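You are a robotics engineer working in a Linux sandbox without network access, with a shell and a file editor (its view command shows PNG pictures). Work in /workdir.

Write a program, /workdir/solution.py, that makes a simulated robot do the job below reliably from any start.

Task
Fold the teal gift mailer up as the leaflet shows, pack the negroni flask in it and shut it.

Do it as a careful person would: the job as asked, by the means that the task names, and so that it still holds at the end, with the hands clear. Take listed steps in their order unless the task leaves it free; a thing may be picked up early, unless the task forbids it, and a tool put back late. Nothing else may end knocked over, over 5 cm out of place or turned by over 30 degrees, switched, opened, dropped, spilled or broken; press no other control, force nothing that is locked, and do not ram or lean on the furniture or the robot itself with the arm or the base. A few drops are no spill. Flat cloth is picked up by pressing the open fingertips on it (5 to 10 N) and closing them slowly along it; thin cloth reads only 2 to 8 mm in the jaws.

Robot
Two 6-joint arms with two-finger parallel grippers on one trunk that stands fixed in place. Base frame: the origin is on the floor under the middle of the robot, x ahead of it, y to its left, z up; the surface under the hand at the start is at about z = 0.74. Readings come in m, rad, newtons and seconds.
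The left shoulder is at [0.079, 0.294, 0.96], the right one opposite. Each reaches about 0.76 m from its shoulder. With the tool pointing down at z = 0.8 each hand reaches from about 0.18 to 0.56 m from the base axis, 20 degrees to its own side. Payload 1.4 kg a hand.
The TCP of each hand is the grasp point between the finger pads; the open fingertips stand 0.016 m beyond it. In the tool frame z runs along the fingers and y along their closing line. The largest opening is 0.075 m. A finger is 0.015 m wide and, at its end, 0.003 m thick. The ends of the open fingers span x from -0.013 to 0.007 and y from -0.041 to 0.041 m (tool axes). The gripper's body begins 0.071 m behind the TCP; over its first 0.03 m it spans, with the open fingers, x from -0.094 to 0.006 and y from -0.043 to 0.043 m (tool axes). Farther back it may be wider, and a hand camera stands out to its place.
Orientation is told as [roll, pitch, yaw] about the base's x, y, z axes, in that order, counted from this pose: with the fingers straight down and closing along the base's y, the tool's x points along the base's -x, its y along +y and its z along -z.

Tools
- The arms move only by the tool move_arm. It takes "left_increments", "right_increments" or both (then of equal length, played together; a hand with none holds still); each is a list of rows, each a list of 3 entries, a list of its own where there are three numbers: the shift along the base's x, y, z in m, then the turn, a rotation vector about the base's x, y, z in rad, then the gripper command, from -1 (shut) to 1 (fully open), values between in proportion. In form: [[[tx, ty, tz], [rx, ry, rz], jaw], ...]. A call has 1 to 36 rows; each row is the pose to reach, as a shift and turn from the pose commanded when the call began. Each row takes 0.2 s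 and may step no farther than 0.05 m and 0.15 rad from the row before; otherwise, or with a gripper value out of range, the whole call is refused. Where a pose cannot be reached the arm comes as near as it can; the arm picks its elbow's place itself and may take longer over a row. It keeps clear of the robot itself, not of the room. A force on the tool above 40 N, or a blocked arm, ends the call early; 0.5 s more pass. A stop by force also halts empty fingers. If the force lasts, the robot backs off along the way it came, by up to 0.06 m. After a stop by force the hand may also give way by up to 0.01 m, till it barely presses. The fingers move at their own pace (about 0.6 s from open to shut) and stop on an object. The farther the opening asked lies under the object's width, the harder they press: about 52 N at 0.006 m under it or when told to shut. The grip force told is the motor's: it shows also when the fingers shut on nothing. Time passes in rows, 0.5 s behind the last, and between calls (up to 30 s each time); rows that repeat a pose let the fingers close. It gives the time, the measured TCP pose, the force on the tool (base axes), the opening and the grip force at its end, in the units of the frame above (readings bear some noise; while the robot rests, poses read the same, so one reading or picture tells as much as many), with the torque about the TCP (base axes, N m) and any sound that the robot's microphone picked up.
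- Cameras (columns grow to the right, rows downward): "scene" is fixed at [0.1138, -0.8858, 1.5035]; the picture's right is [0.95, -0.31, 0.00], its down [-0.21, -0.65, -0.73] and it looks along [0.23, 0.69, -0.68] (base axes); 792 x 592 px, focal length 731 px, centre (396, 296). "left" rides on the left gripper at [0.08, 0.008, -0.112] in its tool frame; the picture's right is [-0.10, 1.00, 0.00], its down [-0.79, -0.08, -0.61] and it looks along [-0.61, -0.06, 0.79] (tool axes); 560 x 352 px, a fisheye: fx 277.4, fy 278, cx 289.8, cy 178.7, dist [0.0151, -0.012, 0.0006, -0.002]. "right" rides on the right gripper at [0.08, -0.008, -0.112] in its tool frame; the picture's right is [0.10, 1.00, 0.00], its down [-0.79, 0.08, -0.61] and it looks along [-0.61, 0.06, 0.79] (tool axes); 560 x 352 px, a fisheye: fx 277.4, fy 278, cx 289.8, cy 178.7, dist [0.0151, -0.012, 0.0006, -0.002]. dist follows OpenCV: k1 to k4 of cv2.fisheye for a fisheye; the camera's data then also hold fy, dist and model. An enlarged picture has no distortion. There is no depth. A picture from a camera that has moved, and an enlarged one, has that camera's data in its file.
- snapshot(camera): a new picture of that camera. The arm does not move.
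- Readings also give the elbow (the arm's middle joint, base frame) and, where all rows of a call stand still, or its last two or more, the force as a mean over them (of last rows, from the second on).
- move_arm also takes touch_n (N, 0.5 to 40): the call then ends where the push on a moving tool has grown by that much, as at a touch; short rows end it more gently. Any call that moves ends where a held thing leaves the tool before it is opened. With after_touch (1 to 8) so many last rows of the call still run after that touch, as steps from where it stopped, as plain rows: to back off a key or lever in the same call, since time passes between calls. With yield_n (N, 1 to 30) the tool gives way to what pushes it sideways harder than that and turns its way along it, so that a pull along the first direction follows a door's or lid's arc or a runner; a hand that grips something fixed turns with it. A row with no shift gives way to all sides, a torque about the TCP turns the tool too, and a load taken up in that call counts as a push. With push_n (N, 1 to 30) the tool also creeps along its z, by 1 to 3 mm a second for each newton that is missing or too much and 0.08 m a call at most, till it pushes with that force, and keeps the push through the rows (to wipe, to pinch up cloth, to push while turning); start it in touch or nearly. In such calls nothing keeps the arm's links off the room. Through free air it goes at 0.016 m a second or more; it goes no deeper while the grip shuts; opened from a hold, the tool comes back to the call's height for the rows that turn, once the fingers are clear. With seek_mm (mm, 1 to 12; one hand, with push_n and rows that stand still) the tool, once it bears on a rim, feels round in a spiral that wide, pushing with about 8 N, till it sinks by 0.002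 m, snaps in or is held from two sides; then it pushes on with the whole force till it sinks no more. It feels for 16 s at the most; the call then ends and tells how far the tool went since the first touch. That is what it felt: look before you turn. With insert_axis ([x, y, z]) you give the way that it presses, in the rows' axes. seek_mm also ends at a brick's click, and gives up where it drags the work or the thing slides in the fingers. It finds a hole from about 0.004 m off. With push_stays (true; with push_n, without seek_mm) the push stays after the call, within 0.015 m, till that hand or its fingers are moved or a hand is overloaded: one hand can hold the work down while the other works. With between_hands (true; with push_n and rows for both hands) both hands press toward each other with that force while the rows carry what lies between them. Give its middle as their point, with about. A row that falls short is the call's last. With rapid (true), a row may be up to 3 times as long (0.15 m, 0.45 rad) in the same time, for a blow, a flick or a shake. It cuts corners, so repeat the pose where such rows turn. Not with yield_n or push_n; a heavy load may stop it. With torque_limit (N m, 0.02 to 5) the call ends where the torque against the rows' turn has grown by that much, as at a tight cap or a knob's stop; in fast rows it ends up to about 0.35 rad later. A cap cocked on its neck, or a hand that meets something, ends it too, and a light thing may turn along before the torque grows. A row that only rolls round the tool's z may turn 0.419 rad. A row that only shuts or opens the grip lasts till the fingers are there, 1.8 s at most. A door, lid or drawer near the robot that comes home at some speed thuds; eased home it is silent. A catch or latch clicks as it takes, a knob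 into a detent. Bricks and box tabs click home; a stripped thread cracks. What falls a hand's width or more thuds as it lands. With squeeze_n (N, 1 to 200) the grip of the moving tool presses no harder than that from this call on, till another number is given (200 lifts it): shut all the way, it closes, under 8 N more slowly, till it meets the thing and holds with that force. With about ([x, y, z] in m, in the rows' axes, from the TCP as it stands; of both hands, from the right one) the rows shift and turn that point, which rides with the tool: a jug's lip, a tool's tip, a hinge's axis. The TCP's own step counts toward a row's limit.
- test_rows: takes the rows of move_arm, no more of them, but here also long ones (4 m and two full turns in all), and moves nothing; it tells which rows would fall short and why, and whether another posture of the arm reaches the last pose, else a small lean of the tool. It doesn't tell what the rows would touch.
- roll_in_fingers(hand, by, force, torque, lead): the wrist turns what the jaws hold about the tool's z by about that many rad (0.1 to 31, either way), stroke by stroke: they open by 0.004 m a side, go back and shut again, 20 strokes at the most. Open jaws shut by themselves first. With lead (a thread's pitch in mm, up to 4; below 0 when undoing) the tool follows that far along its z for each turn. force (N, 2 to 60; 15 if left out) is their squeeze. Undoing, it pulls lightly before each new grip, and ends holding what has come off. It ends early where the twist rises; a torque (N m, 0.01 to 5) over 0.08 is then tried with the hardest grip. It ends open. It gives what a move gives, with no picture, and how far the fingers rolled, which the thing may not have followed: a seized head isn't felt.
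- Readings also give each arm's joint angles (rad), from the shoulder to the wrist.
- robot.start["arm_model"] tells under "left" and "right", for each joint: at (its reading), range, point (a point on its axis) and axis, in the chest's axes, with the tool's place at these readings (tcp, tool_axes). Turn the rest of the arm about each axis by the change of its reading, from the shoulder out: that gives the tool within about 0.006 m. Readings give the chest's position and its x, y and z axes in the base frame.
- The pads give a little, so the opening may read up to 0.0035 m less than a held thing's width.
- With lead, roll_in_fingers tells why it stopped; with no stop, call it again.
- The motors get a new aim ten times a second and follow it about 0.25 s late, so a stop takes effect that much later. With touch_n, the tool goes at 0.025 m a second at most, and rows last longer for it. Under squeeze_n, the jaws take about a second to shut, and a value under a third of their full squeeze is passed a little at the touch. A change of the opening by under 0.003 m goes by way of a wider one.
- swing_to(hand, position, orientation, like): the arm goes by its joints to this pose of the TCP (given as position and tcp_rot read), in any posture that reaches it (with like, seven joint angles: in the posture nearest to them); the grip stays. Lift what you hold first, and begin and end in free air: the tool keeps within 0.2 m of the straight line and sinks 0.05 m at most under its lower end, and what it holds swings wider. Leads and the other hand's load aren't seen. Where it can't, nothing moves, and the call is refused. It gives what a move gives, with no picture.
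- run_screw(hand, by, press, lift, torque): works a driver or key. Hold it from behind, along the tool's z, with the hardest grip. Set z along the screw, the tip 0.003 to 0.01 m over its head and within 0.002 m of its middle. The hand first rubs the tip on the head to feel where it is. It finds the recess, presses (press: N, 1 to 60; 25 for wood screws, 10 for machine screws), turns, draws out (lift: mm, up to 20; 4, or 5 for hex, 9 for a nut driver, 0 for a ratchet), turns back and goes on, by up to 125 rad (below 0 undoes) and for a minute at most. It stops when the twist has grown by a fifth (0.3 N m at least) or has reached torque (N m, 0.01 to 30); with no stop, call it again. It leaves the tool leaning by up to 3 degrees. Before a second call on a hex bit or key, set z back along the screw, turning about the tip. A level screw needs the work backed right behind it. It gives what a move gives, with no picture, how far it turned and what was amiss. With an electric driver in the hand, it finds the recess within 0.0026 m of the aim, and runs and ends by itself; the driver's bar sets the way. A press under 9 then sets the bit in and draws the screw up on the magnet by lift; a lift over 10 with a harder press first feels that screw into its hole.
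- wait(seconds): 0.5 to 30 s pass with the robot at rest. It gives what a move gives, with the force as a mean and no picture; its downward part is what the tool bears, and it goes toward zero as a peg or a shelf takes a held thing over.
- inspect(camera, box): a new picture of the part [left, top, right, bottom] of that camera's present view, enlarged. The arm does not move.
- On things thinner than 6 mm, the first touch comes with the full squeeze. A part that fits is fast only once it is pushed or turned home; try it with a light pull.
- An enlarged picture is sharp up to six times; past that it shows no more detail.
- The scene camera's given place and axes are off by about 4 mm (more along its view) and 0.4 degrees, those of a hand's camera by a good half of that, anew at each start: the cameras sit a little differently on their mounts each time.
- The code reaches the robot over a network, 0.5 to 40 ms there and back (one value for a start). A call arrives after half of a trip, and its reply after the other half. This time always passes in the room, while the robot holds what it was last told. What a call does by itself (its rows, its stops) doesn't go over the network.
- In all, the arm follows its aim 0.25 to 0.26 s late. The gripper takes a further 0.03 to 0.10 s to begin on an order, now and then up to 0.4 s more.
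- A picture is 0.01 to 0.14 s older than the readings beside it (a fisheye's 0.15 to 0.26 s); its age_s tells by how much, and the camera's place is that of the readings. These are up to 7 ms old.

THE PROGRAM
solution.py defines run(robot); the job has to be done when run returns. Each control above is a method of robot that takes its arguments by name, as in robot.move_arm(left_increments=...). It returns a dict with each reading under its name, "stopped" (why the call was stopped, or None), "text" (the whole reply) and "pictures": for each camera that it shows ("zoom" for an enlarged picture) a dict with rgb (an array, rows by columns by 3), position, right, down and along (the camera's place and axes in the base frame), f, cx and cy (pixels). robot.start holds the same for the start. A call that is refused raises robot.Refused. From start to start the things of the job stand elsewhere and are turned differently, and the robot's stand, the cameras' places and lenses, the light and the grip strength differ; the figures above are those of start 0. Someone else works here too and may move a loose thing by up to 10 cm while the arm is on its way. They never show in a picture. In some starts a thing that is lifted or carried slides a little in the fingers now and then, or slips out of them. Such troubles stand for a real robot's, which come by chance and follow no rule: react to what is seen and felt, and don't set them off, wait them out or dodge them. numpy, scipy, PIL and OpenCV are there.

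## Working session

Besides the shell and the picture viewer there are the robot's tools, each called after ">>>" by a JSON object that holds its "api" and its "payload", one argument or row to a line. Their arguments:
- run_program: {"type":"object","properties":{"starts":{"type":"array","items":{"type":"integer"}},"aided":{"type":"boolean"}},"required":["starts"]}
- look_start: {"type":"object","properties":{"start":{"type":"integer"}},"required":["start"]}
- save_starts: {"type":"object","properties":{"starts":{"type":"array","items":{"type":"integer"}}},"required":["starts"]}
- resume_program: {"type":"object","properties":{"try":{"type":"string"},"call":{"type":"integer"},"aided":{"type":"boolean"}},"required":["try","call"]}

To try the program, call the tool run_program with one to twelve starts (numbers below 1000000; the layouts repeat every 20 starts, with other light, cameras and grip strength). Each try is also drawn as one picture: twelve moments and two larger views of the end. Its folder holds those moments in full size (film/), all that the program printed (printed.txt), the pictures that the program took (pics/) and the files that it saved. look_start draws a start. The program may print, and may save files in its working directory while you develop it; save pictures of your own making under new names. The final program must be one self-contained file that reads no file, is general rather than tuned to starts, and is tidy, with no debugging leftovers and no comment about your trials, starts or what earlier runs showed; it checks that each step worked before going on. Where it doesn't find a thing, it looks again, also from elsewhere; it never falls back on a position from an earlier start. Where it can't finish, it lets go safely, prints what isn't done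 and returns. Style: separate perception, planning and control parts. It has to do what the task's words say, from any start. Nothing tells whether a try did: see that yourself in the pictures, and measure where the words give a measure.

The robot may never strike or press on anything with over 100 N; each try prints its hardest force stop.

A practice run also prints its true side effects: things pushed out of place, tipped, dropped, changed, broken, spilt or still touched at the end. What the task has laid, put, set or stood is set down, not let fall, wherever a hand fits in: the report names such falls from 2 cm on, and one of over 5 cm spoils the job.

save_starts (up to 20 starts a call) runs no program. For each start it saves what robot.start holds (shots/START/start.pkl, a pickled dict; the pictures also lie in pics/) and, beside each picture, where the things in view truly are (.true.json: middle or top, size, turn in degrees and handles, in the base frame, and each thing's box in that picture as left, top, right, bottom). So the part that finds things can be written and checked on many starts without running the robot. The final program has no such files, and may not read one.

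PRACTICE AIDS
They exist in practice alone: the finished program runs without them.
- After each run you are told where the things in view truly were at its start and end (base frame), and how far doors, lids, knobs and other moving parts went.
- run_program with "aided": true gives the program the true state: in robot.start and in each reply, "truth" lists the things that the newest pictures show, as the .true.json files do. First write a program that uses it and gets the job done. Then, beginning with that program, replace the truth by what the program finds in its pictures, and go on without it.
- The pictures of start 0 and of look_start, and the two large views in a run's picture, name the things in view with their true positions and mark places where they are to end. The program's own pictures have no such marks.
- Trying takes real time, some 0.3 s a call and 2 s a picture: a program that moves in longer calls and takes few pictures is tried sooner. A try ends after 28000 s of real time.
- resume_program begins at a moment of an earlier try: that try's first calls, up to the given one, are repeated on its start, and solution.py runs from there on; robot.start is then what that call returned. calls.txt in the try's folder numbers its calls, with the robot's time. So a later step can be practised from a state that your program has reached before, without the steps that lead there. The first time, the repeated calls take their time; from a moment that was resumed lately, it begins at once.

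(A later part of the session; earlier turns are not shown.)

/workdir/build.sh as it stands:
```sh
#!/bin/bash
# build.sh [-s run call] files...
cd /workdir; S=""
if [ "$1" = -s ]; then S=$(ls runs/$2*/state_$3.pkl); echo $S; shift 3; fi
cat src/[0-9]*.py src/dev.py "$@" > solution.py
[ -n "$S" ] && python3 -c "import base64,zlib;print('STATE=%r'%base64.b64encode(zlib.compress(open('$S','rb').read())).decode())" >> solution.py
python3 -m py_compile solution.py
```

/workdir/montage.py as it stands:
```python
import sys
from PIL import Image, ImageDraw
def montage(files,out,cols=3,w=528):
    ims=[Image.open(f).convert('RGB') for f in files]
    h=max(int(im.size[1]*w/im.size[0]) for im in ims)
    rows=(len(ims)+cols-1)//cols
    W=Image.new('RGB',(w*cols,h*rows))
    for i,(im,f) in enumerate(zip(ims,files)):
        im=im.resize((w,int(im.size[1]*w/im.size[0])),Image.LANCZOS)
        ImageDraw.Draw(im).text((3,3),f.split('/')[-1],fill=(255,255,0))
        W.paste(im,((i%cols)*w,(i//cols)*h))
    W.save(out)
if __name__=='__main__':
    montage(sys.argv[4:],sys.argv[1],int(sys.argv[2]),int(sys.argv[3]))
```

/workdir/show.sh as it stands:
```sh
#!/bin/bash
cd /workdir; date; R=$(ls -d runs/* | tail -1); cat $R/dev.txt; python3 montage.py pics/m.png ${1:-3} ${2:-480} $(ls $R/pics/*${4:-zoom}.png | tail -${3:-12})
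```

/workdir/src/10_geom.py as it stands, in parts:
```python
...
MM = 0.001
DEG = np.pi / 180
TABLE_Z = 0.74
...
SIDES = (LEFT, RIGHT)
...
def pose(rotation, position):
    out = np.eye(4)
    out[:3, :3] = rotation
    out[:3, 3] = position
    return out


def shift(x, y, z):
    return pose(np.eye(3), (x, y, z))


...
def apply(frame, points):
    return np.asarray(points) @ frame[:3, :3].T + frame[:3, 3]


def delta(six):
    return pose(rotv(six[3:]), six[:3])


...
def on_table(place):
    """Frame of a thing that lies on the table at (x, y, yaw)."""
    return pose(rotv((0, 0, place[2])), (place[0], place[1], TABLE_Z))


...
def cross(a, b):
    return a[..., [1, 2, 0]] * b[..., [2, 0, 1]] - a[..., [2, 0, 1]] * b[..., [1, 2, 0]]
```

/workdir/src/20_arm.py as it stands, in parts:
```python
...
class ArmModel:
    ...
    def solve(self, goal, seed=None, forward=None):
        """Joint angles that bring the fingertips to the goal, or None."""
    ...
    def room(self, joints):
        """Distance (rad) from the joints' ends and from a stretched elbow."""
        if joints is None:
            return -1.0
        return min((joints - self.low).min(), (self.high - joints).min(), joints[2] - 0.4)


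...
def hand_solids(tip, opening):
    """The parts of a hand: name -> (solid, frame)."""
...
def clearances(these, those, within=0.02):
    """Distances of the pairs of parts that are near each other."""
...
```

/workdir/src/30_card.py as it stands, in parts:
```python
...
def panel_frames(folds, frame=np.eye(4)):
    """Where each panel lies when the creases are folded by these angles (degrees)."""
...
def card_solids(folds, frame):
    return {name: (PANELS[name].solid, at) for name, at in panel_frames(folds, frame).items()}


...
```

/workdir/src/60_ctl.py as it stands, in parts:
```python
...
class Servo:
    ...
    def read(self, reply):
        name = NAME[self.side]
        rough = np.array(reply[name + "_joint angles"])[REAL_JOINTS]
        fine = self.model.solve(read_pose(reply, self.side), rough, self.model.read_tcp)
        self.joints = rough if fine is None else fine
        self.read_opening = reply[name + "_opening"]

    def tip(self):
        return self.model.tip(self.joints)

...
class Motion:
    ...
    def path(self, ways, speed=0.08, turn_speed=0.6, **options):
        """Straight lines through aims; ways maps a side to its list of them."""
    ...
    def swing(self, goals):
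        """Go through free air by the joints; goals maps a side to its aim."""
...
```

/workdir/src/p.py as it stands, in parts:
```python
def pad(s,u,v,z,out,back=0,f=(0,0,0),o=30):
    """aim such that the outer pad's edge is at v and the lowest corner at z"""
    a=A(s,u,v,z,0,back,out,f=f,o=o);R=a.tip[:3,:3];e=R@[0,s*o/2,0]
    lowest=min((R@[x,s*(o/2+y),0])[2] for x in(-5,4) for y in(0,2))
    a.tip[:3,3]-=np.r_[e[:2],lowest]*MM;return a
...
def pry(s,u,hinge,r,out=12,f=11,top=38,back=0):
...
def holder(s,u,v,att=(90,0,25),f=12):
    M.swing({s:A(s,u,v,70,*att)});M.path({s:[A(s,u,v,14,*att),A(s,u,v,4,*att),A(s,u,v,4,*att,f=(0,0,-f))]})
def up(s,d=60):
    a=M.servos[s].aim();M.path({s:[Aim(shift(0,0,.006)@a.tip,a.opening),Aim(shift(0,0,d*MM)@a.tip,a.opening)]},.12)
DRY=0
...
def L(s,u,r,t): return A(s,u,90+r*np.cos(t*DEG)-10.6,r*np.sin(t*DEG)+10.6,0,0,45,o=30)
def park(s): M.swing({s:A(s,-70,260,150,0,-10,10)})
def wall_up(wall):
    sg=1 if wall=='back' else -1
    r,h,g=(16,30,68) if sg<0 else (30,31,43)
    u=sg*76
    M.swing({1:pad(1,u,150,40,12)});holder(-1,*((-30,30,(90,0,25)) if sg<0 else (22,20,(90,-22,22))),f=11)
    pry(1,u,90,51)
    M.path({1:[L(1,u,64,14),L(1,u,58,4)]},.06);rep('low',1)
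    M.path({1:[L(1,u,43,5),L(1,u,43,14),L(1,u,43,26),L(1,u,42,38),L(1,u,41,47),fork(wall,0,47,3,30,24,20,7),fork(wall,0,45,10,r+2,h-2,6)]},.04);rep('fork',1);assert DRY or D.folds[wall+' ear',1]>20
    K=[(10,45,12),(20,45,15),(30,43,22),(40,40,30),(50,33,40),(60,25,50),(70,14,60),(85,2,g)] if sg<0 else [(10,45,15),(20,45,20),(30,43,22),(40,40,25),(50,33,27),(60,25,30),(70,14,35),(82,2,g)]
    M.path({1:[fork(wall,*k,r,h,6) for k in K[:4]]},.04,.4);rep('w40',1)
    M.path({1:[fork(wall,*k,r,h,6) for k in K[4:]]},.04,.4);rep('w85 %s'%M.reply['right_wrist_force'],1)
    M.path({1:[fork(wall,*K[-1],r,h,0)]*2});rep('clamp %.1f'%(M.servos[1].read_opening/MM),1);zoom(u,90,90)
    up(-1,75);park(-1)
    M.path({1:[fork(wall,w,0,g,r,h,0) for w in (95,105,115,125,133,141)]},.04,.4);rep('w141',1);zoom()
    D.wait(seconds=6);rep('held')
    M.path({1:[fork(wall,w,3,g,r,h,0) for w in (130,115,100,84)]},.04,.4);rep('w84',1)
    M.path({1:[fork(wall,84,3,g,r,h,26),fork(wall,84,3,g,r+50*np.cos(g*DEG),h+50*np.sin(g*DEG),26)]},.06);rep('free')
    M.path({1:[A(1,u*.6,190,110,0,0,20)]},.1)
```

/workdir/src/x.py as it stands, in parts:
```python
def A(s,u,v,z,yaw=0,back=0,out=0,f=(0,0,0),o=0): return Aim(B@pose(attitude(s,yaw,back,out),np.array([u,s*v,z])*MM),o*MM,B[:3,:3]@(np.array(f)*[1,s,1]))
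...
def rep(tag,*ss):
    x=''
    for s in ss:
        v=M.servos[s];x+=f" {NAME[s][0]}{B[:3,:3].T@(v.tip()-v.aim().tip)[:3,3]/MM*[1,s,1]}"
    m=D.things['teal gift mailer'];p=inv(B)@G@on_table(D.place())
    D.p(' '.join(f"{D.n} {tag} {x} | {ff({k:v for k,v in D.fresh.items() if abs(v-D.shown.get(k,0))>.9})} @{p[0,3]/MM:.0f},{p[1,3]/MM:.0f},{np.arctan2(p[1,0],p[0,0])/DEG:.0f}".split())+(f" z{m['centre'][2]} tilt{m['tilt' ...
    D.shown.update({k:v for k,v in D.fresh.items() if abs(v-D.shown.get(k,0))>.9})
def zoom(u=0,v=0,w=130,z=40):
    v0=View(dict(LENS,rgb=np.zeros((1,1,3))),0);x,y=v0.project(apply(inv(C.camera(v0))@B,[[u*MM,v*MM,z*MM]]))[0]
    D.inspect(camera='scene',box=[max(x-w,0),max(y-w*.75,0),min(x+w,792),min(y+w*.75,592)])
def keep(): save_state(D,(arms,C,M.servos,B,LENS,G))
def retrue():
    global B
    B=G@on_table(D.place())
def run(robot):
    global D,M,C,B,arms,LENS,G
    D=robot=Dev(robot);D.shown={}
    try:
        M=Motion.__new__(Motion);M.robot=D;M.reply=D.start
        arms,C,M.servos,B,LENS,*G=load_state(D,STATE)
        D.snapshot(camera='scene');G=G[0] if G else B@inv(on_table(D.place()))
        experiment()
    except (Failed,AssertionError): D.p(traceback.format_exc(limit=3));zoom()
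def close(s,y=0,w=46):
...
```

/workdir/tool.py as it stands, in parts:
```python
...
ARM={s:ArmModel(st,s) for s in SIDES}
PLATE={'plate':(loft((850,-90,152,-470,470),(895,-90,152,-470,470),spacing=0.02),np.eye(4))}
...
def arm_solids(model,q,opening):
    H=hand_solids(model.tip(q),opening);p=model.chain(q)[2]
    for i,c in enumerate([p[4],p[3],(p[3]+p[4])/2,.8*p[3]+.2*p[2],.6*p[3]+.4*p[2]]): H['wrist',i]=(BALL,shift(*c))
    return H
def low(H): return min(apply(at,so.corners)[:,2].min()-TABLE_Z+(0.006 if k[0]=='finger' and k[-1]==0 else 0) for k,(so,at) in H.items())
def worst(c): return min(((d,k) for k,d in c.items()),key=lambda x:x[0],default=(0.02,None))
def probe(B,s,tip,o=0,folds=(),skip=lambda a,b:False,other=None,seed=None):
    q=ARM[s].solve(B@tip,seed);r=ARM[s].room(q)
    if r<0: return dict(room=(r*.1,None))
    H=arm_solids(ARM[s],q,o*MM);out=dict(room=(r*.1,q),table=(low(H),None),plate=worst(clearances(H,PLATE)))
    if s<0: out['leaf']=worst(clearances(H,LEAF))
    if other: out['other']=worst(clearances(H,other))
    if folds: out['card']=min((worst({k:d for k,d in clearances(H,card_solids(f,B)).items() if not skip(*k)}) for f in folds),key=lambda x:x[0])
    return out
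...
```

View /workdir/pics/lay.png

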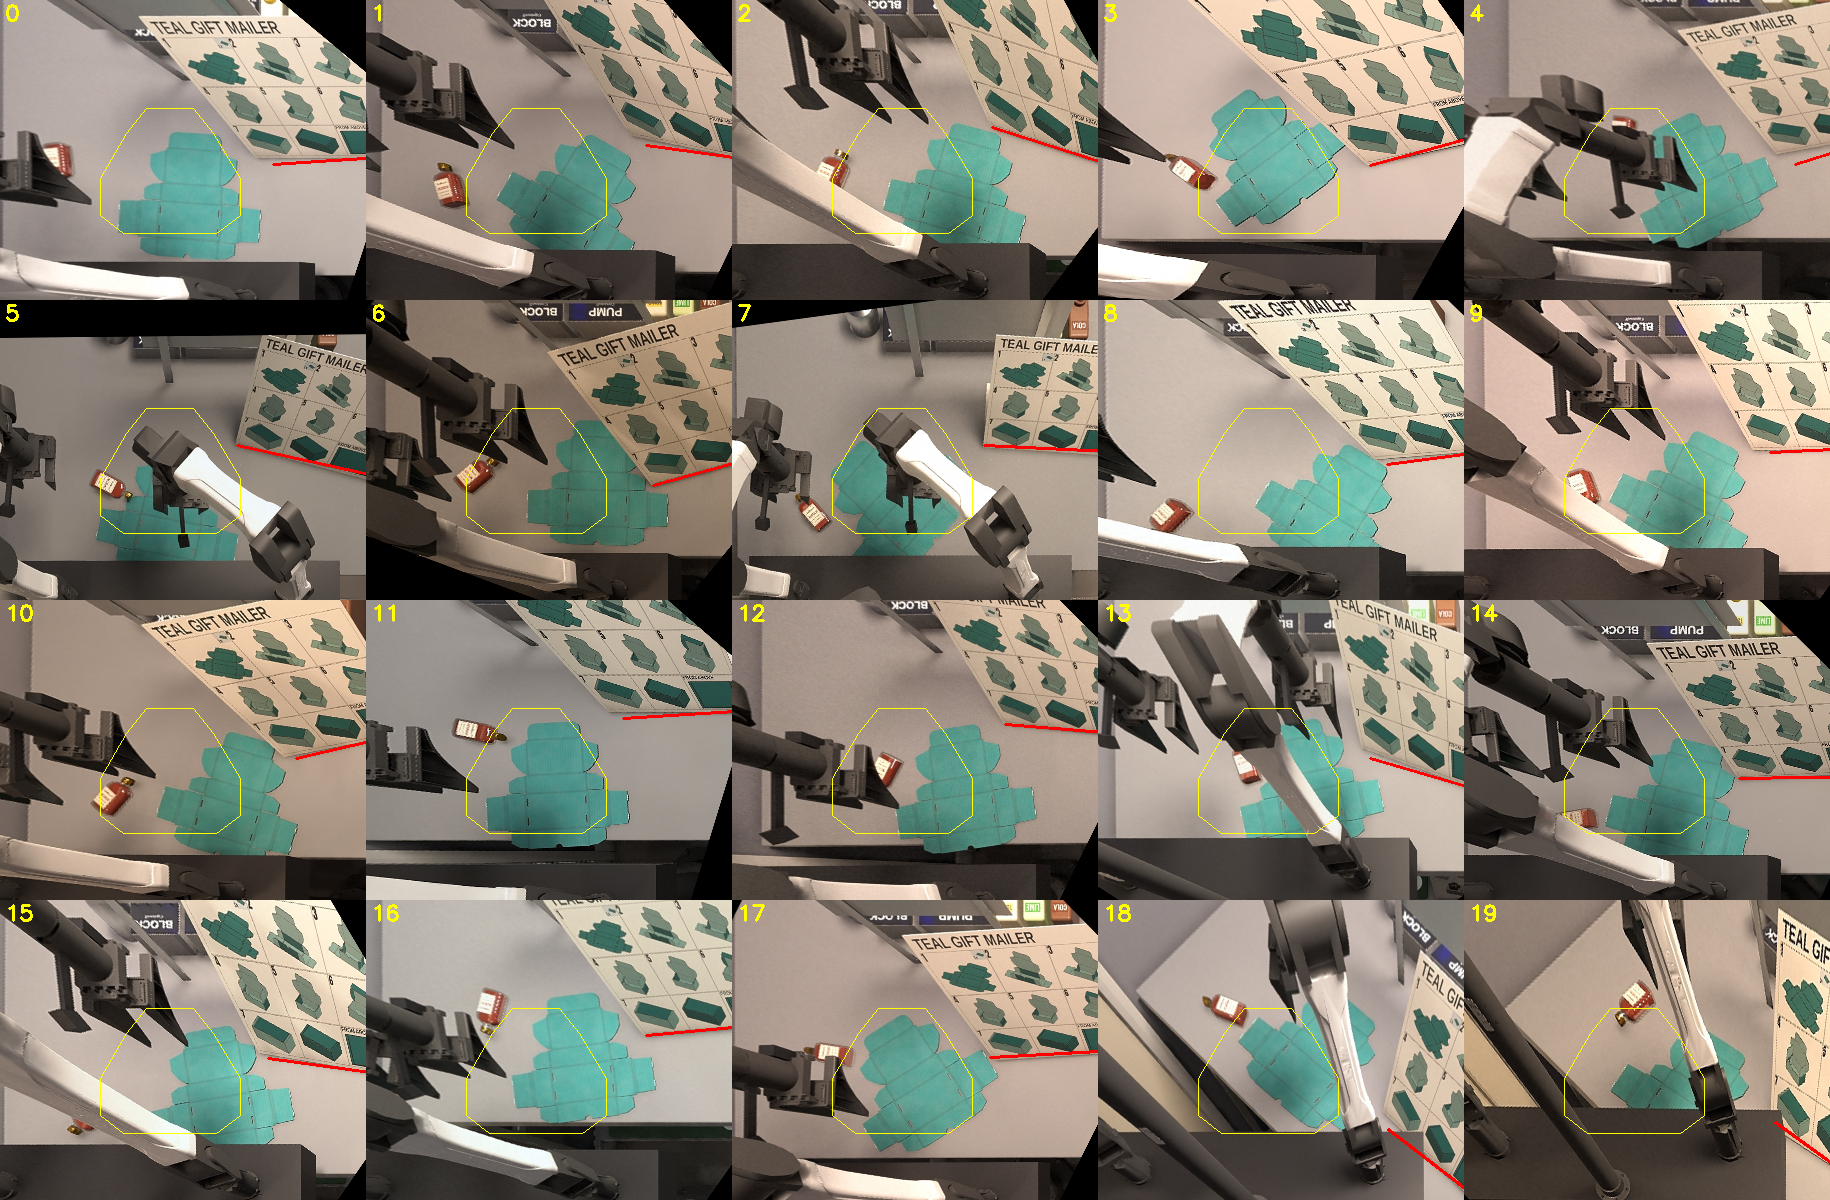

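```bash
cd /workdir; cat > s2.py <<'E'
from tool import *
def fork(wall,w,e,g,r=27,h=27):
    f={wall:w,(wall+' ear',1):e};F=panel_frames(f)[wall+' ear',1];sg=1 if wall=='back' else -1
    d=np.array([sg*np.sin(g*DEG),np.cos(g*DEG),0]);z=-d;y=np.array([0,0,-1.]);x=np.cross(y,z)
    return F@pose(np.c_[x,y,z],np.array([sg*(54+h),90+r,1.3])*MM),f
for wall,r,h,g in(('back',22,26,30),('back',24,26,36),('front',18,28,40),('front',18,28,50)):
  print(wall,r,h,g)
  for w,es in ((0,(45,55,65,75)),(20,(30,45,60)),(45,(15,30,45)),(70,(0,15,30)),(90,(0,)),(115,(0,-10)),(142,(0,-10,-20))):
      print('  w',w,end=': ')
      for e in es:
        t,f=fork(wall,w,e,g,r,h);ok=[]
        for x in range(28,48,2):
            p=probe(on_table((x/100,.03,0)),1,t,3)
            if p['room'][0]>.004 and p['plate'][0]>.008: ok.append(x)
        H=hand_solids(on_table((0,0,0))@t,.003)
        c=worst({k:d for k,d in clearances(H,card_solids(f,on_table((0,0,0)))).items() if not(k[0][0]=='finger' and k[1] in(wall,(wall+' ear',1)))})
        print(f"e{e} tab{low(H)*1000:.0f} {'' if c[0]>.01 else str(c[1][1][0])+'%.0f'%(c[0]*1000)} x{ok[:1]+ok[-1:]}",end=' | ')
      print()
E
timeout 280 python3 s2.py
```

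```text
back 22 26 30
  w 0: e45 tab-1  x[28, 30] | e55 tab11  x[28, 32] | e65 tab22  x[28, 30] | e75 tab24  x[28, 30] | 
  w 20: e30 tab22 wing6 x[28, 38] | e45 tab28  x[28, 40] | e60 tab31  x[28, 40] | 
  w 45: e15 tab15 wing3 x[28, 42] | e30 tab28 wing6 x[28, 46] | e45 tab32  x[28, 46] | 
  w 70: e0 tab-10 wing2 x[28, 46] | e15 tab6 wing3 x[28, 46] | e30 tab20 wing6 x[28, 46] | 
  w 90: e0 tab-3 wing2 x[28, 46] | 
  w 115: e0 tab-11 wing2 x[28, 46] | e-10 tab1 wing2 x[28, 46] | 
  w 142: e0 tab-18 inner-1 x[36, 46] | e-10 tab6 wing2 x[30, 46] | e-20 tab24 wing4 x[28, 34] | 
back 24 26 36
  w 0: e45 tab-9 wing5 x[] | e55 tab1 wing9 x[28, 28] | e65 tab12  x[28, 28] | e75 tab22  x[] | 
  w 20: e30 tab24 wing-2 x[28, 34] | e45 tab28 wing5 x[28, 36] | e60 tab32  x[28, 38] | 
  w 45: e15 tab24 wing-3 x[28, 40] | e30 tab29 wing-2 x[28, 46] | e45 tab34 wing5 x[28, 46] | 
  w 70: e0 tab5 wing2 x[28, 46] | e15 tab21 wing-3 x[28, 46] | e30 tab31 wing-2 x[28, 46] | 
  w 90: e0 tab13 wing2 x[28, 46] | 
  w 115: e0 tab3 wing2 x[28, 46] | e-10 tab16 wing-4 x[28, 46] | 
  w 142: e0 tab-8 inner0 x[38, 46] | e-10 tab16 wing-4 x[32, 46] | e-20 tab24 wing-3 x[28, 46] | 
front 18 28 40
  w 0: e45 tab14  x[42, 46] | e55 tab16  x[38, 46] | e65 tab18  x[38, 46] | e75 tab20  x[38, 46] | 
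  w 20: e30 tab21  x[40, 46] | e45 tab25  x[40, 46] | e60 tab28  x[40, 46] | 
  w 45: e15 tab-1  x[36, 46] | e30 tab28  x[36, 46] | e45 tab32  x[34, 46] | 
  w 70: e0 tab-9 inner9 x[32, 46] | e15 tab5  x[30, 46] | e30 tab19  x[28, 46] | 
  w 90: e0 tab6 inner7 x[28, 46] | 
  w 115: e0 tab-13 inner1 x[28, 46] | e-10 tab-2 inner8 x[28, 46] | 
  w 142: e0 tab-33 inner-10 x[28, 42] | e-10 tab-13 inner2 x[28, 46] | e-20 tab8  x[] | 
front 18 28 50
  w 0: e45 tab-4  x[] | e55 tab1  x[44, 46] | e65 tab5  x[42, 46] | e75 tab9  x[42, 46] | 
  w 20: e30 tab21  x[42, 46] | e45 tab24  x[40, 46] | e60 tab27  x[40, 46] | 
  w 45: e15 tab15  x[38, 46] | e30 tab29  x[36, 46] | e45 tab33  x[36, 46] | 
  w 70: e0 tab13  x[32, 46] | e15 tab26  x[30, 46] | e30 tab32  x[30, 46] | 
  w 90: e0 tab26  x[28, 46] | 
  w 115: e0 tab7  x[28, 46] | e-10 tab19  x[28, 46] | 
  w 142: e0 tab-20 inner-5 x[28, 40] | e-10 tab1 inner8 x[28, 44] | e-20 tab23  x[] | 
```

```bash
cd /workdir; cat > s2.py <<'E'
from tool import *
print(ARM[1].low/DEG,ARM[1].high/DEG)
def fork(wall,w,e,g,r=27,h=27):
    f={wall:w,(wall+' ear',1):e};F=panel_frames(f)[wall+' ear',1];sg=1 if wall=='back' else -1
    d=np.array([sg*np.sin(g*DEG),np.cos(g*DEG),0]);z=-d;y=np.array([0,0,-1.]);x=np.cross(y,z)
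    return F@pose(np.c_[x,y,z],np.array([sg*(54+h),90+r,1.3])*MM),f
for wall,r,h,g,x0,x1,yaw in(('back',18,26,20,.33,.38,0),('back',18,26,10,.35,.38,0),('back',18,26,20,.33,.36,-20),('front',18,28,35,.40,.34,0),('front',18,28,20,.38,.36,0),('front',18,28,35,.40,.34,-20),('front',18,28,35,.40,.34,25)):
  print(wall,r,h,g,yaw);q=None
  for w in range(0,171,10):
        e=np.interp(w,[0,50,100],[48,40,0]);lift=np.interp(w,[0,80],[0,50]);B=shift(0,0,lift*MM)@on_table((x0+(x1-x0)*w/170,.03,yaw*DEG*w/170))
        t,f=fork(wall,w,e,g,r,h);q=ARM[1].solve(B@t,q)
        if q is None: print('  none',w);break
        H=arm_solids(ARM[1],q,.003)
        if w in(0,60,90,120,150,170): print('  ',w,(q/DEG).round().astype(int),'room %.0f tab %.0f plate %.0f'%(ARM[1].room(q)/DEG,low(H)*1000,worst(clearances(H,PLATE))[0]*1000))
E
timeout 280 python3 s2.py
```

```text
[-148.  -88.    2.  -88.    2. -118.] [173. 118. 175.  88. 178. 118.]
back 18 26 20 0
   0 [ 8 67 66 67 48 -7] room 21 tab 16 plate 20
   60 [  6  25 130  -7  40 -21] room 38 tab 46 plate 20
   90 [  1  29 129  -1  22 -64] room 20 tab 22 plate 20
   120 [  1  28 140 -20  21 -87] room 19 tab 15 plate 20
   150 [  1  46 152 -80  21 -88] room 8 tab 18 plate 20
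   170 [   1   67  147 -115   21  -89] room -27 tab 10 plate 20
back 18 26 10 0
   0 [ 7 59 78 50 48  0] room 38 tab 17 plate 20
   60 [  3  29 137 -31  36 -11] room 34 tab 23 plate 20
   90 [ -1  35 130 -18  12 -56] room 10 tab -2 plate 20
   120 [  -2   36  131   -7    9 -100] room 7 tab -5 plate 20
   150 [ -2  48 144 -65   8 -97] room 6 tab 7 plate 20
   170 [  -2   65  142 -104    8  -93] room -16 tab 7 plate 20
back 18 26 20 -20
   0 [ 8 67 66 67 48 -7] room 21 tab 16 plate 20
   60 [  6  29 122   4  37 -30] room 35 tab 46 plate 20
   90 [  3  38 110  32  20 -90] room 18 tab 22 plate 20
   120 [   2   39  113   34   17 -128] room -10 tab 15 plate 20
   150 [   0   43  122   15   10 -152] room -34 tab 18 plate 20
   170 [  -1   54  115   26    4 -186] room -68 tab 10 plate 20
front 18 28 35 0
   0 [ 15  32 166 -67  68  39] room 9 tab 15 plate 15
   60 [  3  31 125  28  46  47] room 44 tab 53 plate 20
   90 [ -2  35 128  31  36  73] room 34 tab 45 plate 20
   120 [ -2  43 119  51  36  86] room 32 tab 23 plate 20
   150 [ -2  61 102  79  37  88] room 9 tab 6 plate 20
   170 [-2 72 92 96 37 89] room -8 tab -11 plate 20
front 18 28 20 0
   0 [ 11  24 158 -35  57  29] room 17 tab 16 plate 2
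   60 [  1  45 112  47  37  30] room 35 tab 22 plate 20
   90 [ -5  49 121  41  23  57] room 21 tab 16 plate 20
   120 [ -5  52 119  50  23  79] room 21 tab -4 plate 20
   150 [ -5  64 106  76  24  84] room 12 tab -10 plate 20
   170 [-5 72 99 91 25 88] room -3 tab -19 plate 20
front 18 28 35 -20
   0 [ 15  32 166 -67  68  39] room 9 tab 15 plate 15
   60 [  3  37 114  40  47  37] room 45 tab 53 plate 20
   90 [ -2  45 110  52  40  57] room 36 tab 45 plate 20
   120 [-1 56 94 75 44 71] room 13 tab 23 plate 20
   150 [  1  75  68 105  50  79] room -17 tab 6 plate 20
   170 [  3  89  50 123  52  86] room -35 tab -11 plate 20
front 18 28 35 25
   0 [ 15  32 166 -67  68  39] room 9 tab 15 plate 15
   60 [  5  24 138  12  46  61] room 37 tab 53 plate 20
   90 [  1  24 151  -4  35 100] room 18 tab 45 plate 20
   120 [  1  28 151   3  30 123] room -5 tab 23 plate 20
   150 [ -1  43 140  27  19 123] room -5 tab 6 plate 20
   170 [ -1  59 131  51  12 110] room 8 tab -7 plate 20
```

```bash
cd /workdir; python3 - <<'E'
s=open('src/p.py').read()
s=s[:s.index('def wall_up')]
s+='''
def drag(x,y,yaw=0):
    global B
    M.swing({s:A(s,10,80,60,0,0,10) for s in SIDES});M.path({s:[A(s,10,80,12,0,0,10),A(s,10,80,1,0,0,10)] for s in SIDES})
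    B=on_table((x,y,yaw*DEG));M.path({s:[A(s,10,80,1,0,0,10)] for s in SIDES});M.path({s:[A(s,10,80,10,0,0,10),A(s,10,100,70,0,0,10)] for s in SIDES});rep('drag');retrue()
def leeway(s,aims):
    m=arms[s];q=M.servos[s].wanted;r=9
    for a in aims:
        q=m.solve(a.tip,q);r=min(r,m.room(q))
        if r<0: break
    return r
def stroke(wall,w0,e0,g,r,h,lift,top,x1):
    global B
    sg=1 if wall=='back' else -1;B0=B
    def P(w,e,lift,part,yaw,o=0,back=0):
        global B
        B=shift((x1-B0[0,3])*part,0,lift*MM)@B0@shift(sg*.054,.1,0)@delta(np.r_[0,0,0,0,0,yaw*DEG*part])@shift(-sg*.054,-.1,0)
        a=fork(wall,w,e,g,r+back*np.cos(g*DEG),h+back*np.sin(g*DEG),o);B=B0;return a
    ws=np.linspace(w0,top,17)[1:]
    def way(yaw): return [P(w,np.interp(w,[w0,50,105],[e0,e0*.8,0]),np.interp(w,[w0,60,120],[0,lift*.3,lift]),(w-w0)/(top-w0),yaw) for w in ws]
    yaw=max(range(-16,21,4),key=lambda y:leeway(1,way(y))-abs(y)*.003);D.p('yaw',yaw,leeway(1,way(yaw)))
    K=way(yaw)
    for i in range(0,16,4): M.path({1:K[i:i+4]},.05,.5);rep('w%.0f o%.1f F%s'%(ws[i+3],M.servos[1].read_opening/MM,M.reply['left_wrist_force']),1)
    zoom();D.wait(seconds=6);rep('held')
    M.path({1:[P(w,0,np.interp(w,[88,top],[10,lift])+6*np.sin(np.pi*(w-88)/(top-88)),1,yaw*(w-88)/(top-88)) for w in np.linspace(top,88,8)[1:]]},.05,.5);rep('rest',1)
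    M.path({1:[P(88,0,10,1,0,26),P(88,0,12,1,0,26,55)]},.06);rep('free')
    B=shift(x1-B0[0,3],0,0)@B0;retrue()
    M.path({1:[A(1,sg*45,190,110,0,0,20)]},.1)
def take_ear(wall,e,g,r,h):
    sg=1 if wall=='back' else -1;u=sg*76
    M.swing({1:pad(1,u,150,40,12)});holder(-1,*((-30,30,(90,0,25)) if sg<0 else (22,20,(90,-22,22))),f=11)
    pry(1,u,90,51)
    M.path({1:[L(1,u,64,14),L(1,u,58,4)]},.06)
    M.path({1:[L(1,u,43,5),L(1,u,43,14),L(1,u,43,26),L(1,u,42,38),L(1,u,41,47),fork(wall,0,50,3,30,24,24,9),fork(wall,0,e,g/2,24,26,24,9),fork(wall,0,e,g,r,h,24,9)]},.04);rep('fork',1);assert DRY or D.folds[wall+' ear',1]>20
    M.path({1:[fork(wall,0,e,g,r,h,0)]*2});rep('clamp %.1f'%(M.servos[1].read_opening/MM),1);zoom(u,90,90)
    up(-1,75);park(-1)
'''
open('src/p.py','w').write(s)
E
cat > src/e6.py <<'E'
def experiment():
    drag(.415,.03);keep()
    take_ear('front',56,38,18,28);keep()
    stroke('front',0,56,38,18,28,52,164,.35);zoom();D.wait(seconds=5);rep('end');retrue();keep()
E
./build.sh -s 009 59 src/x.py src/p.py src/e6.py; timeout 250 python3 dry.py
```

```text
runs/009_start0/state_59.pkl
yaw 20 0.1670603868289584
83 M.path({1:[P(w,0,np.interp(w,[88,top],[10,lift])+6 [((rail, table), 6)]
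dry done
```

>>> {"api": "resume_program", "payload": {
  "try": "009_start0",
  "call": 59,
  "aided": true
}}

```text
start 0: the program ran to its end; ended at 83 s after 16 calls; force stops 0; side effects: gift is still touched; gift left front ear is still touched; picture: runs/037_start0/film.png
truly, at the start (base frame, m): teal gift mailer middle [0.29, -0.026, 0.741], turned -94.0 degrees; negroni flask middle [0.45, 0.341, 0.753], turned 97.0 degrees; teal gift mailer inside top [0.294, -0.026, 0.743], turned -94.0 degrees; teal gift mailer left inner wall middle [0.303, 0.156, 0.741], turned to 0.0 degrees (shut 90.0, open 0.0); teal gift mailer left wall top middle [0.301, 0.126, 0.741], turned to 0.0 degrees (shut 90.0, open 0.0); teal gift mailer left outer wall middle [0.299, 0.095, 0.741], turned to -0.0 degrees (shut 90.0, open 0.0); teal gift mailer left back ear middle [0.378, 0.082, 0.741], turned to 0.0 degrees (shut 90.0, open 0.0); teal gift mailer right outer wall middle [0.282, -0.146, 0.741], turned to -0.0 degrees (shut 90.0, open 0.0); teal gift mailer right front ear middle [0.203, -0.133, 0.741], turned to -0.0 degrees (shut 90.0, open 0.0); teal gift mailer front wall middle [0.209, -0.02, 0.741], turned to 0.0 degrees (shut 90.0, open 0.0); teal gift mailer left front ear middle [0.218, 0.093, 0.741], turned to -0.0 degrees (shut 90.0, open 0.0); teal gift mailer right wall top middle [0.28, -0.177, 0.741], turned to 0.0 degrees (shut 90.0, open 0.0); teal gift mailer left lid wing middle [0.459, 0.065, 0.741], turned to 0.0 degrees (shut 90.0, open 0.0); teal gift mailer right back ear middle [0.363, -0.144, 0.741], turned to 0.0 degrees (shut 90.0, open 0.0); teal gift mailer back wall middle [0.372, -0.031, 0.741], turned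 to -0.0 degrees (shut 90.0, open 0.0); teal gift mailer right inner wall middle [0.278, -0.207, 0.741], turned to 0.0 degrees (shut 90.0, open 0.0)
truly, at the end (base frame, m): teal gift mailer middle [0.405, 0.02, 0.741], turned -88.0 degrees; negroni flask middle [0.45, 0.341, 0.753], turned 97.0 degrees; teal gift mailer inside top [0.409, 0.02, 0.743], turned -88.0 degrees; teal gift mailer left front ear middle [0.322, 0.123, 0.76], turned to 49.6 degrees (shut 90.0, open 0.0); teal gift mailer front wall middle [0.324, 0.018, 0.742], turned to 1.2 degrees (shut 90.0, open 0.0); teal gift mailer right outer wall middle [0.408, -0.101, 0.741], turned to 0.0 degrees (shut 90.0, open 0.0); teal gift mailer right front ear middle [0.328, -0.096, 0.742], turned to 0.0 degrees (shut 90.0, open 0.0); teal gift mailer left outer wall middle [0.401, 0.141, 0.742], turned to 0.0 degrees (shut 90.0, open 0.0); teal gift mailer left wall top middle [0.4, 0.172, 0.742], turned to 0.0 degrees (shut 90.0, open 0.0); teal gift mailer right wall top middle [0.409, -0.132, 0.742], turned to 0.0 degrees (shut 90.0, open 0.0); teal gift mailer back wall middle [0.486, 0.022, 0.742], turned to -0.0 degrees (shut 90.0, open 0.0); teal gift mailer left inner wall middle [0.399, 0.202, 0.742], turned to 0.0 degrees (shut 90.0, open 0.0); teal gift mailer right back ear middle [0.488, -0.091, 0.742], turned to 0.1 degrees (shut 90.0, open 0.0); teal gift mailer right inner wall middle [0.41, -0.162, 0.742], turned to 0.0 degrees (shut 90.0, open 0.0); teal gift mailer left back ear middle [0.482, 0.136, 0.742], turned to 0.1 degrees (shut 90.0, open 0.0); teal gift mailer lid middle [0.566, 0.025, 0.742], turned to -0.0 degrees (shut 90.0, open 0.0)
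truly, parts that move: teal gift mailer left inner wall turns from 90 (shut) to 0 (open) degrees: 0 at the start, 0 to 0 on the way, 0 at the end; teal gift mailer left wall top turns from 90 (shut) to 0 (open) degrees: 0 at the start, 0 to 0 on the way, 0 at the end; teal gift mailer left outer wall turns from 90 (shut) to 0 (open) degrees: -0 at the start, -0 to -0 on the way, 0 at the end; teal gift mailer left back ear turns from 90 (shut) to 0 (open) degrees: 0 at the start, 0 to 0.1 on the way, 0.1 at the end; teal gift mailer right outer wall turns from 90 (shut) to 0 (open) degrees: -0 at the start, -0 to -0 on the way, 0 at the end; teal gift mailer right front ear turns from 90 (shut) to 0 (open) degrees: -0 at the start, -0 to -0 on the way, 0 at the end; teal gift mailer front wall turns from 90 (shut) to 0 (open) degrees: 0 at the start, 0 to 1.2 on the way, 1.2 at the end; teal gift mailer left front ear turns from 90 (shut) to 0 (open) degrees: -0 at the start, -0 to 49.6 on the way, 49.6 at the end
```

```bash
cd /workdir; ./show.sh 3 520 3
```

```text
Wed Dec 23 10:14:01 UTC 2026
64 drag | @-16,-9,2
== checkpoint 64
70 pry z0 -2.7 seat [-1.8 -4.6 0.6] o 30.5 l[-2. 2.1 -0. ] | Lfear=33 @0,0,-0
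72 off | Lfear=13 @0,0,-0
  !! 74 move_arm ["left hand out of reach, approached as far as the arm can: row 13 (row 13: the arm would meet the robot's body; short by 0.004 m and 0.052 rad)"]
Traceback (most recent call last):
  File "solution.py", line 736, in run
    experiment()
    ~~~~~~~~~~^^
  File "solution.py", line 807, in experiment
    take_ear('front',56,38,18,28);keep()
    ~~~~~~~~^^^^^^^^^^^^^^^^^^^^^
  File "solution.py", line 802, in take_ear
    M.path({1:[L(1,u,43,5),L(1,u,43,14),L(1,u,43,26),L(1,u,42,38),L(1,u,41,47),fork(wall,0,50,3,30,24,24,9),fork(wall,0,e,g/2,24,26,24,9),fork(wall,0,e,g,r,h,24,9)]},.04);rep('fork',1);assert DRY or D.folds[wall+' ear',1]>20
    ~~~~~~^^^^^^^^^^^^^^^^^^^^^^^^^^^^^^^^^^^^^^^^^^^^^^^^^^^^^^^^^^^^^^^^^^^^^^^^^^^^^^^^^^^^^^^^^^^^^^^^^^^^^^^^^^^^^^^^^^^^^^^^^^^^^^^^^^^^^^^^^^^^^^^^^^^^^^^^^^^^^^^^
<run_path>.Failed: an arm was stopped on its way
```

View /workdir/pics/m.png

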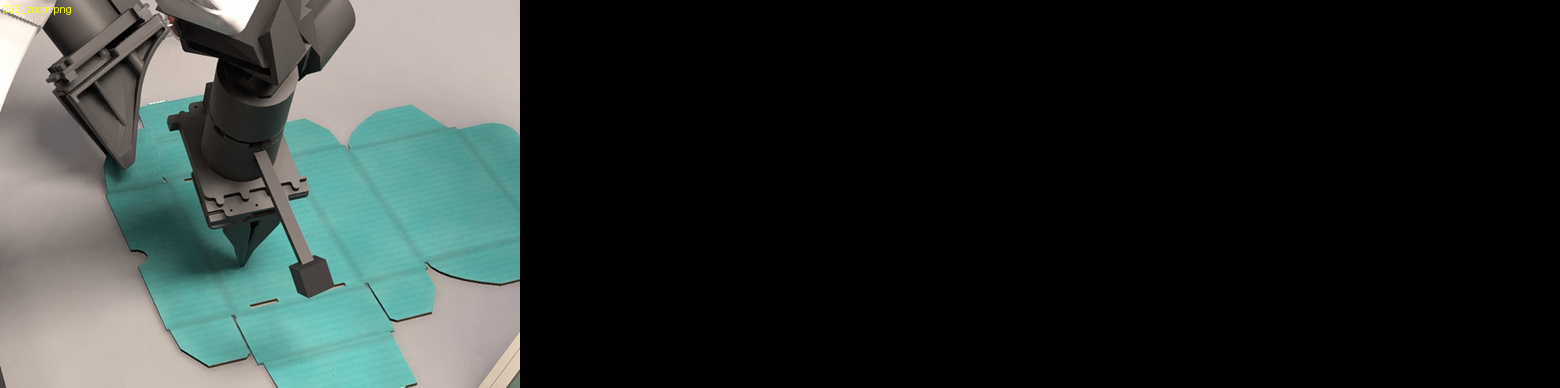

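```bash
cd /workdir; sed -i 's/D.p(traceback.format_exc(limit=3));zoom()/D.p("FAILED",[(f.name,f.line[:50]) for f in traceback.extract_tb(sys.exc_info()[2])[1:4]],sys.exc_info()[1]);zoom()/' src/x.py
python3 - <<'E'
s=open('src/p.py').read()
a=s.index('def stroke');b=s.index('def take_ear')
s=s[:a]+'''def lowest(a): return min(apply(at,so.corners)[:,2].min() for k,(so,at) in hand_solids(a.tip,a.opening).items() if k[-1]!=0)-TABLE_Z
def stroke(wall,e0,g,r,h,top,x1,g1=42):
    global B
    sg=1 if wall=='back' else -1;B0=B
    def P(w,e,part,yaw,g=g,o=0,back=0):
        global B
        B=shift((x1-B0[0,3])*part,0,0)@B0@shift(sg*.054,.1,0)@delta(np.r_[0,0,0,0,0,yaw*DEG*part])@shift(-sg*.054,-.1,0)
        a=fork(wall,w,e,g,r+back*np.cos(g*DEG),h+back*np.sin(g*DEG),o);B=B0
        a.lift=max(0,.013-lowest(a));a.tip[2,3]+=a.lift;return a
    ws=np.linspace(0,top,17)[1:]
    def way(yaw): return [P(w,np.interp(w,[0,50,115],[e0,e0*.8,0]),w/top,yaw) for w in ws]
    yaw=max(range(-16,33,4),key=lambda y:leeway(1,way(y))-abs(y)*.001);D.p('yaw',yaw,leeway(1,way(yaw)),np.array([a.lift/MM for a in way(yaw)]))
    K=way(yaw)
    for i in range(0,16,4): M.path({1:K[i:i+4]},.05,.5);rep('w%.0f o%.1f F%s'%(ws[i+3],M.servos[1].read_opening/MM,M.reply['left_wrist_force']),1)
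    zoom();D.wait(seconds=6);rep('held')
    M.path({1:[P(w,0,1,yaw*(w-90)/(top-90)) for w in np.linspace(top,105,8)[1:]]},.05,.5);rep('back',1)
    M.path({1:[P(105-20*p,0,1,yaw*15*(1-p)/(top-90),g+(g1-g)*p) for p in (.25,.5,.75,1)]},.05,.5,squeeze_n=10);rep('rest',1)
    M.path({1:[P(85,0,1,0,g1,26),P(85,0,1,0,g1,26,55)]},.06,squeeze_n=200);rep('free')
    B=shift(x1-B0[0,3],0,0)@B0;retrue()
    M.path({1:[A(1,sg*45,190,110,0,0,20)]},.1)
'''+s[b:]
open('src/p.py','w').write(s)
E
cat > src/e6.py <<'E'
def experiment():
    take_ear('front',50,15,14,27);keep()
    stroke('front',50,15,14,27,175,.35);zoom();D.wait(seconds=5);rep('end');retrue();keep()
E
./build.sh -s 009 59 src/x.py src/p.py src/e6.py; timeout 250 python3 dry.py
```

```text
runs/009_start0/state_59.pkl
70 M.path({1:[L(1,u,43,5),L(1,u,43,14),L(1,u,43,26),L [((camera, plate), -1)]
71 M.path({1:[fork(wall,0,e,g,r,h,0)]*2});rep('clamp  [((camera, plate), -1)]
yaw 4 0.09299776781154989 [ 0.   0.   0.  12.6 29.6 45.7 55.4 57.9 67.2 73.8 76.4 79.  79.2 76.9 72.3 65.5]
74 for i in range(0,16,4): M.path({1:K[i:i+4]},.05,.5 [((camera, plate), 7)]
dry done
```

```bash
cd /workdir; python3 - <<'E'
s=open('src/p.py').read()
a=s.index('def stroke');b=s.index('def take_ear')
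s=s[:a]+'''def stroke(wall,r,h,keys,hold):
    """keys: (w,e,g,dx,yaw)"""
    global B
    sg=1 if wall=='back' else -1;B0=B;g0=keys[0][2];c=12
    def P(w,e,g,dx,yaw,o=0,back=0):
        global B
        B=shift(dx*MM,0,0)@B0@shift(sg*.054,.1,0)@delta(np.r_[0,0,0,0,0,yaw*DEG])@shift(-sg*.054,-.1,0)
        a=fork(wall,w,e,g,r+c*np.cos(g0*DEG)+(back-c)*np.cos(g*DEG),h+c*np.sin(g0*DEG)+(back-c)*np.sin(g*DEG),o);B=B0
        a.lift=max(0,.013-lowest(a));a.tip[2,3]+=a.lift;return a
    for i,(a,b) in enumerate(zip(keys,keys[1:])):
        K=[P(*k) for k in np.linspace(a,b,5)[1:]];lw=leeway(1,K)/DEG
        M.path({1:K},.05,.5);rep('%s lift%.0f room%.0f o%.1f F%s'%(b[:3],K[-1].lift/MM,lw,M.servos[1].read_opening/MM,M.reply['left_wrist_force']),1)
        if DRY: print(b,K[-1].lift/MM,lw,(M.servos[1].joints/DEG).round())
        if i+1 in hold: zoom();D.wait(seconds=hold[i+1]);rep('held')
    M.path({1:[P(*b,26),P(*b,26,55)]},.06);rep('free')
    B=shift(b[3]*MM,0,0)@B0;retrue()
    M.path({1:[A(1,sg*45,190,110,0,0,20)]},.1)
'''+s[b:]
open('src/p.py','w').write(s)
E
cat > src/e6.py <<'E'
def experiment():
    take_ear('front',50,20,14,27);keep()
    stroke('front',14,27,[(0,50,20,0,0),(50,42,20,-10,0),(95,10,20,-25,0),(95,5,62,-40,0),(120,0,62,-50,0),(152,0,62,-60,10),(120,0,62,-60,0),(86,0,62,-60,0)],{2:2,3:.5,5:6});zoom();D.wait(seconds=5);rep('end');retrue();keep()
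E
./build.sh -s 037 64 src/x.py src/p.py src/e6.py; timeout 250 python3 dry.py
```

```text
runs/037_start0/state_64.pkl
(50, 42, 20, -10, 0) 8.383366793927804 32.03260035196206 [  5.  45. 110.  38.  41.  33.]
(95, 10, 20, -25, 0) 53.800690962457864 17.617880445991734 [ -3.  49. 118.  43.  20.  64.]
(95, 5, 62, -40, 0) 0.0 19.934323384351256 [  9.  28. 135.  19.  59.  98.]
(120, 0, 62, -50, 0) 0.0 16.976731380585136 [  7.  43. 115.  47.  55. 101.]
(152, 0, 62, -60, 10) 32.58449900510539 7.4496846668330505 [  2.  60.  97.  81.  46. 101.]
(120, 0, 62, -60, 0) 0.0 15.757691005625501 [  7.  41. 118.  46.  55. 101.]
(86, 0, 62, -60, 0) 0.0 11.637995957855363 [ 11.  19. 153.  -2.  61. 106.]
dry done
```

```bash
cd /workdir; cat > src/e6.py <<'E'
def experiment():
    take_ear('front',50,20,14,27);keep()
    stroke('front',14,27,[(0,50,20,0,0),(50,42,20,-10,0),(95,10,20,-25,0),(95,5,72,-40,0),(120,0,72,-55,0),(150,0,72,-70,5),(120,0,72,-60,0),(86,0,72,-45,0)],{2:2,3:.5,5:6});zoom();D.wait(seconds=5);rep('end');retrue();keep()
E
./build.sh -s 037 64 src/x.py src/p.py src/e6.py; timeout 250 python3 dry.py
```

```text
runs/037_start0/state_64.pkl
(50, 42, 20, -10, 0) 8.383366793927804 32.03260035196206 [  5.  45. 110.  38.  41.  33.]
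(95, 10, 20, -25, 0) 53.800690962457864 17.617880445991734 [ -3.  49. 118.  43.  20.  64.]
(95, 5, 72, -40, 0) 0.0 15.237030547558753 [ 14.  25. 133.  23.  68. 103.]
(120, 0, 72, -55, 0) 0.0 13.838366742741226 [ 11.  41. 113.  52.  63. 104.]
85 M.path({1:K},.05,.5);rep('%s lift%.0f room%.0f o%. [((room, 1), 5)]
(150, 0, 72, -70, 5) 19.877419208867195 2.7881684140496845 [  7.  63.  89.  85.  57. 100.]
(120, 0, 72, -60, 0) 0.0 11.612437947912705 [ 11.  40. 114.  51.  63. 104.]
(86, 0, 72, -45, 0) 0.0 7.417448810021549 [ 16.  17. 147.   7.  72. 111.]
dry done
```

>>> {"api": "resume_program", "payload": {
  "try": "037_start0",
  "call": 64,
  "aided": true
}}

```text
start 0: the program ran to its end; ended at 127 s after 32 calls; force stops 0; side effects: none; picture: runs/038_start0/film.png
truly, at the start (base frame, m): teal gift mailer middle [0.29, -0.026, 0.741], turned -94.0 degrees; negroni flask middle [0.45, 0.341, 0.753], turned 97.0 degrees; teal gift mailer inside top [0.294, -0.026, 0.743], turned -94.0 degrees; teal gift mailer left inner wall middle [0.303, 0.156, 0.741], turned to 0.0 degrees (shut 90.0, open 0.0); teal gift mailer left wall top middle [0.301, 0.126, 0.741], turned to 0.0 degrees (shut 90.0, open 0.0); teal gift mailer left outer wall middle [0.299, 0.095, 0.741], turned to -0.0 degrees (shut 90.0, open 0.0); teal gift mailer left back ear middle [0.378, 0.082, 0.741], turned to 0.0 degrees (shut 90.0, open 0.0); teal gift mailer right outer wall middle [0.282, -0.146, 0.741], turned to -0.0 degrees (shut 90.0, open 0.0); teal gift mailer right front ear middle [0.203, -0.133, 0.741], turned to -0.0 degrees (shut 90.0, open 0.0); teal gift mailer front wall middle [0.209, -0.02, 0.741], turned to 0.0 degrees (shut 90.0, open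 0.0); teal gift mailer left front ear middle [0.218, 0.093, 0.741], turned to -0.0 degrees (shut 90.0, open 0.0); teal gift mailer right wall top middle [0.28, -0.177, 0.741], turned to 0.0 degrees (shut 90.0, open 0.0); teal gift mailer left lid wing middle [0.459, 0.065, 0.741], turned to 0.0 degrees (shut 90.0, open 0.0); teal gift mailer right back ear middle [0.363, -0.144, 0.741], turned to 0.0 degrees (shut 90.0, open 0.0); teal gift mailer back wall middle [0.372, -0.031, 0.741], turned to -0.0 degrees (shut 90.0, open 0.0); teal gift mailer right inner wall middle [0.278, -0.207, 0.741], turned to 0.0 degrees (shut 90.0, open 0.0)
truly, at the end (base frame, m): teal gift mailer middle [0.348, 0.012, 0.742], turned -96.0 degrees; negroni flask middle [0.45, 0.341, 0.753], turned 97.0 degrees; teal gift mailer inside top [0.352, 0.012, 0.743], turned -96.0 degrees; teal gift mailer left front ear middle [0.303, 0.131, 0.768], turned to 5.1 degrees (shut 90.0, open 0.0); teal gift mailer left inner wall middle [0.366, 0.193, 0.742], turned to 0.1 degrees (shut 90.0, open 0.0); teal gift mailer left wall top middle [0.363, 0.163, 0.742], turned to 0.3 degrees (shut 90.0, open 0.0); teal gift mailer left outer wall middle [0.36, 0.133, 0.742], turned to 0.1 degrees (shut 90.0, open 0.0); teal gift mailer right inner wall middle [0.33, -0.169, 0.744], turned to 1.3 degrees (shut 90.0, open 0.0); teal gift mailer left back ear middle [0.439, 0.117, 0.742], turned to 1.3 degrees (shut 90.0, open 0.0); teal gift mailer right wall top middle [0.333, -0.139, 0.742], turned to 1.2 degrees (shut 90.0, open 0.0); teal gift mailer right front ear middle [0.278, -0.095, 0.767], turned to -1.4 degrees (shut 90.0, open 0.0); teal gift mailer right outer wall middle [0.336, -0.108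, 0.742], turned to 0.7 degrees (shut 90.0, open 0.0); teal gift mailer front wall middle [0.289, 0.018, 0.768], turned to 80.2 degrees (shut 90.0, open 0.0); teal gift mailer right back ear middle [0.416, -0.109, 0.742], turned to 1.4 degrees (shut 90.0, open 0.0); teal gift mailer left lid wing middle [0.52, 0.097, 0.742], turned to 1.3 degrees (shut 90.0, open 0.0); teal gift mailer back wall middle [0.429, 0.004, 0.742], turned to -0.1 degrees (shut 90.0, open 0.0)
truly, parts that move: teal gift mailer left inner wall turns from 90 (shut) to 0 (open) degrees: 0 at the start, -4.3 to 0.1 on the way, 0.1 at the end; teal gift mailer left wall top turns from 90 (shut) to 0 (open) degrees: 0 at the start, -5 to 0.3 on the way, 0.3 at the end; teal gift mailer left outer wall turns from 90 (shut) to 0 (open) degrees: -0 at the start, -9.4 to 0.9 on the way, 0.1 at the end; teal gift mailer left back ear turns from 90 (shut) to 0 (open) degrees: 0 at the start, 0 to 2.3 on the way, 1.3 at the end; teal gift mailer right outer wall turns from 90 (shut) to 0 (open) degrees: -0 at the start, -0 to 2.8 on the way, 0.7 at the end; teal gift mailer right front ear turns from 90 (shut) to 0 (open) degrees: -0 at the start, -2.7 to -0 on the way, -1.4 at the end; teal gift mailer front wall turns from 90 (shut) to 0 (open) degrees: 0 at the start, 0 to 136.6 on the way, 80.2 at the end; teal gift mailer left front ear turns from 90 (shut) to 0 (open) degrees: -0 at the start, -6.7 to 49.6 on the way, 5.1 at the end
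```

```bash
cd /workdir; ./show.sh 3 520 6
```

```text
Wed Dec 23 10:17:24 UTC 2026
71 pry z0 -2.7 seat [-2. -4.9 0.6] o 30.5 l[-2. 2.2 -0. ] | Lfear=33 @0,0,-0
73 off | Lfear=13 @0,0,-0
75 fork l[-10.2 3.6 -4.6] | Lfear=43 @0,0,-0
76 clamp 2.2 l[-4. 1.1 -1.6] | Lfear=49 front=2.0 @0,0,-0
== checkpoint 79
80 (50, 42, 20) lift8 room32 o2.2 F[-1.6, -1.5, 1.5] l[ 9.5 -2. -1. ] | Lfear=39 front=42 back=4.2 @-2,-8,-4 z0.746 tilt4
81 (95, 10, 20) lift54 room18 o2.2 F[2.2, 1.1, -1.7] l[0.4 0.3 1.1] | Lfear=25 Louter=-9.2 Ltop=-5.0 Linner=-4.3 front=77 lid=3.5 @-3,14,15 z0.786 tilt15
83 held | @-2,14,15 z0.786 tilt15
84 (95, 5, 72) lift0 room15 o2.5 F[-0.6, 0.9, 2.5] l[ 5.8 -19.6 15.1] | Louter=-1.9 Ltop=-1.6 Linner=-1.6 front=88 back=-0.1 Rinner=1.3 Rtop=1.9 lid=0.4 Router=2.8 @-6,6,18 z0.75 tilt5
86 held | Lfear=24 @-5,6,17 z0.75 tilt4
87 (120, 0, 72) lift0 room14 o2.2 F[-1.3, -0.4, 2.1] l[ 13.8 -11.2 3.1] | Lfear=9.7 Louter=-3.1 Ltop=-0.7 front=115 Rfear=-1.4 @-25,-0,9 z0.745 tilt2
88 (150, 0, 72) lift20 room3 o2.2 F[-1.1, 0.3, 3.8] l[ 6.6 -2.4 -1.6] | Lfear=-1.7 Louter=0.7 Linner=-0.0 Lbear=1.9 front=136 back=8.3 Lwing=2.0 Router=-0.0 lid=1.6 @-58,3,2 z0.756 tilt10
90 held | Ltop=0.3 Rfear=-2.7 @-60,4,2 z0.758 tilt11
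91 (120, 0, 72) lift0 room12 o2.2 F[1.8, -0.2, -0.9] l[-1.7 -1.3 2.7] | Lfear=-3.2 front=118 back=2.0 Rfear=-1.4 lid=0.0 @-66,1,-3 z0.744 tilt2
92 (86, 0, 72) lift0 room7 o2.2 F[1.8, 0.3, -0.9] l[-4.6 -2.4 1.9] | Lfear=-6.7 front=87 back=-0.1 Router=1.5 Rbear=1.4 @-59,-4,-7 z0.744 tilt1
93 free | Lfear=5.1 front=80 @-57,-6,-8
96 end | @-0,0,-0
== checkpoint 96
```

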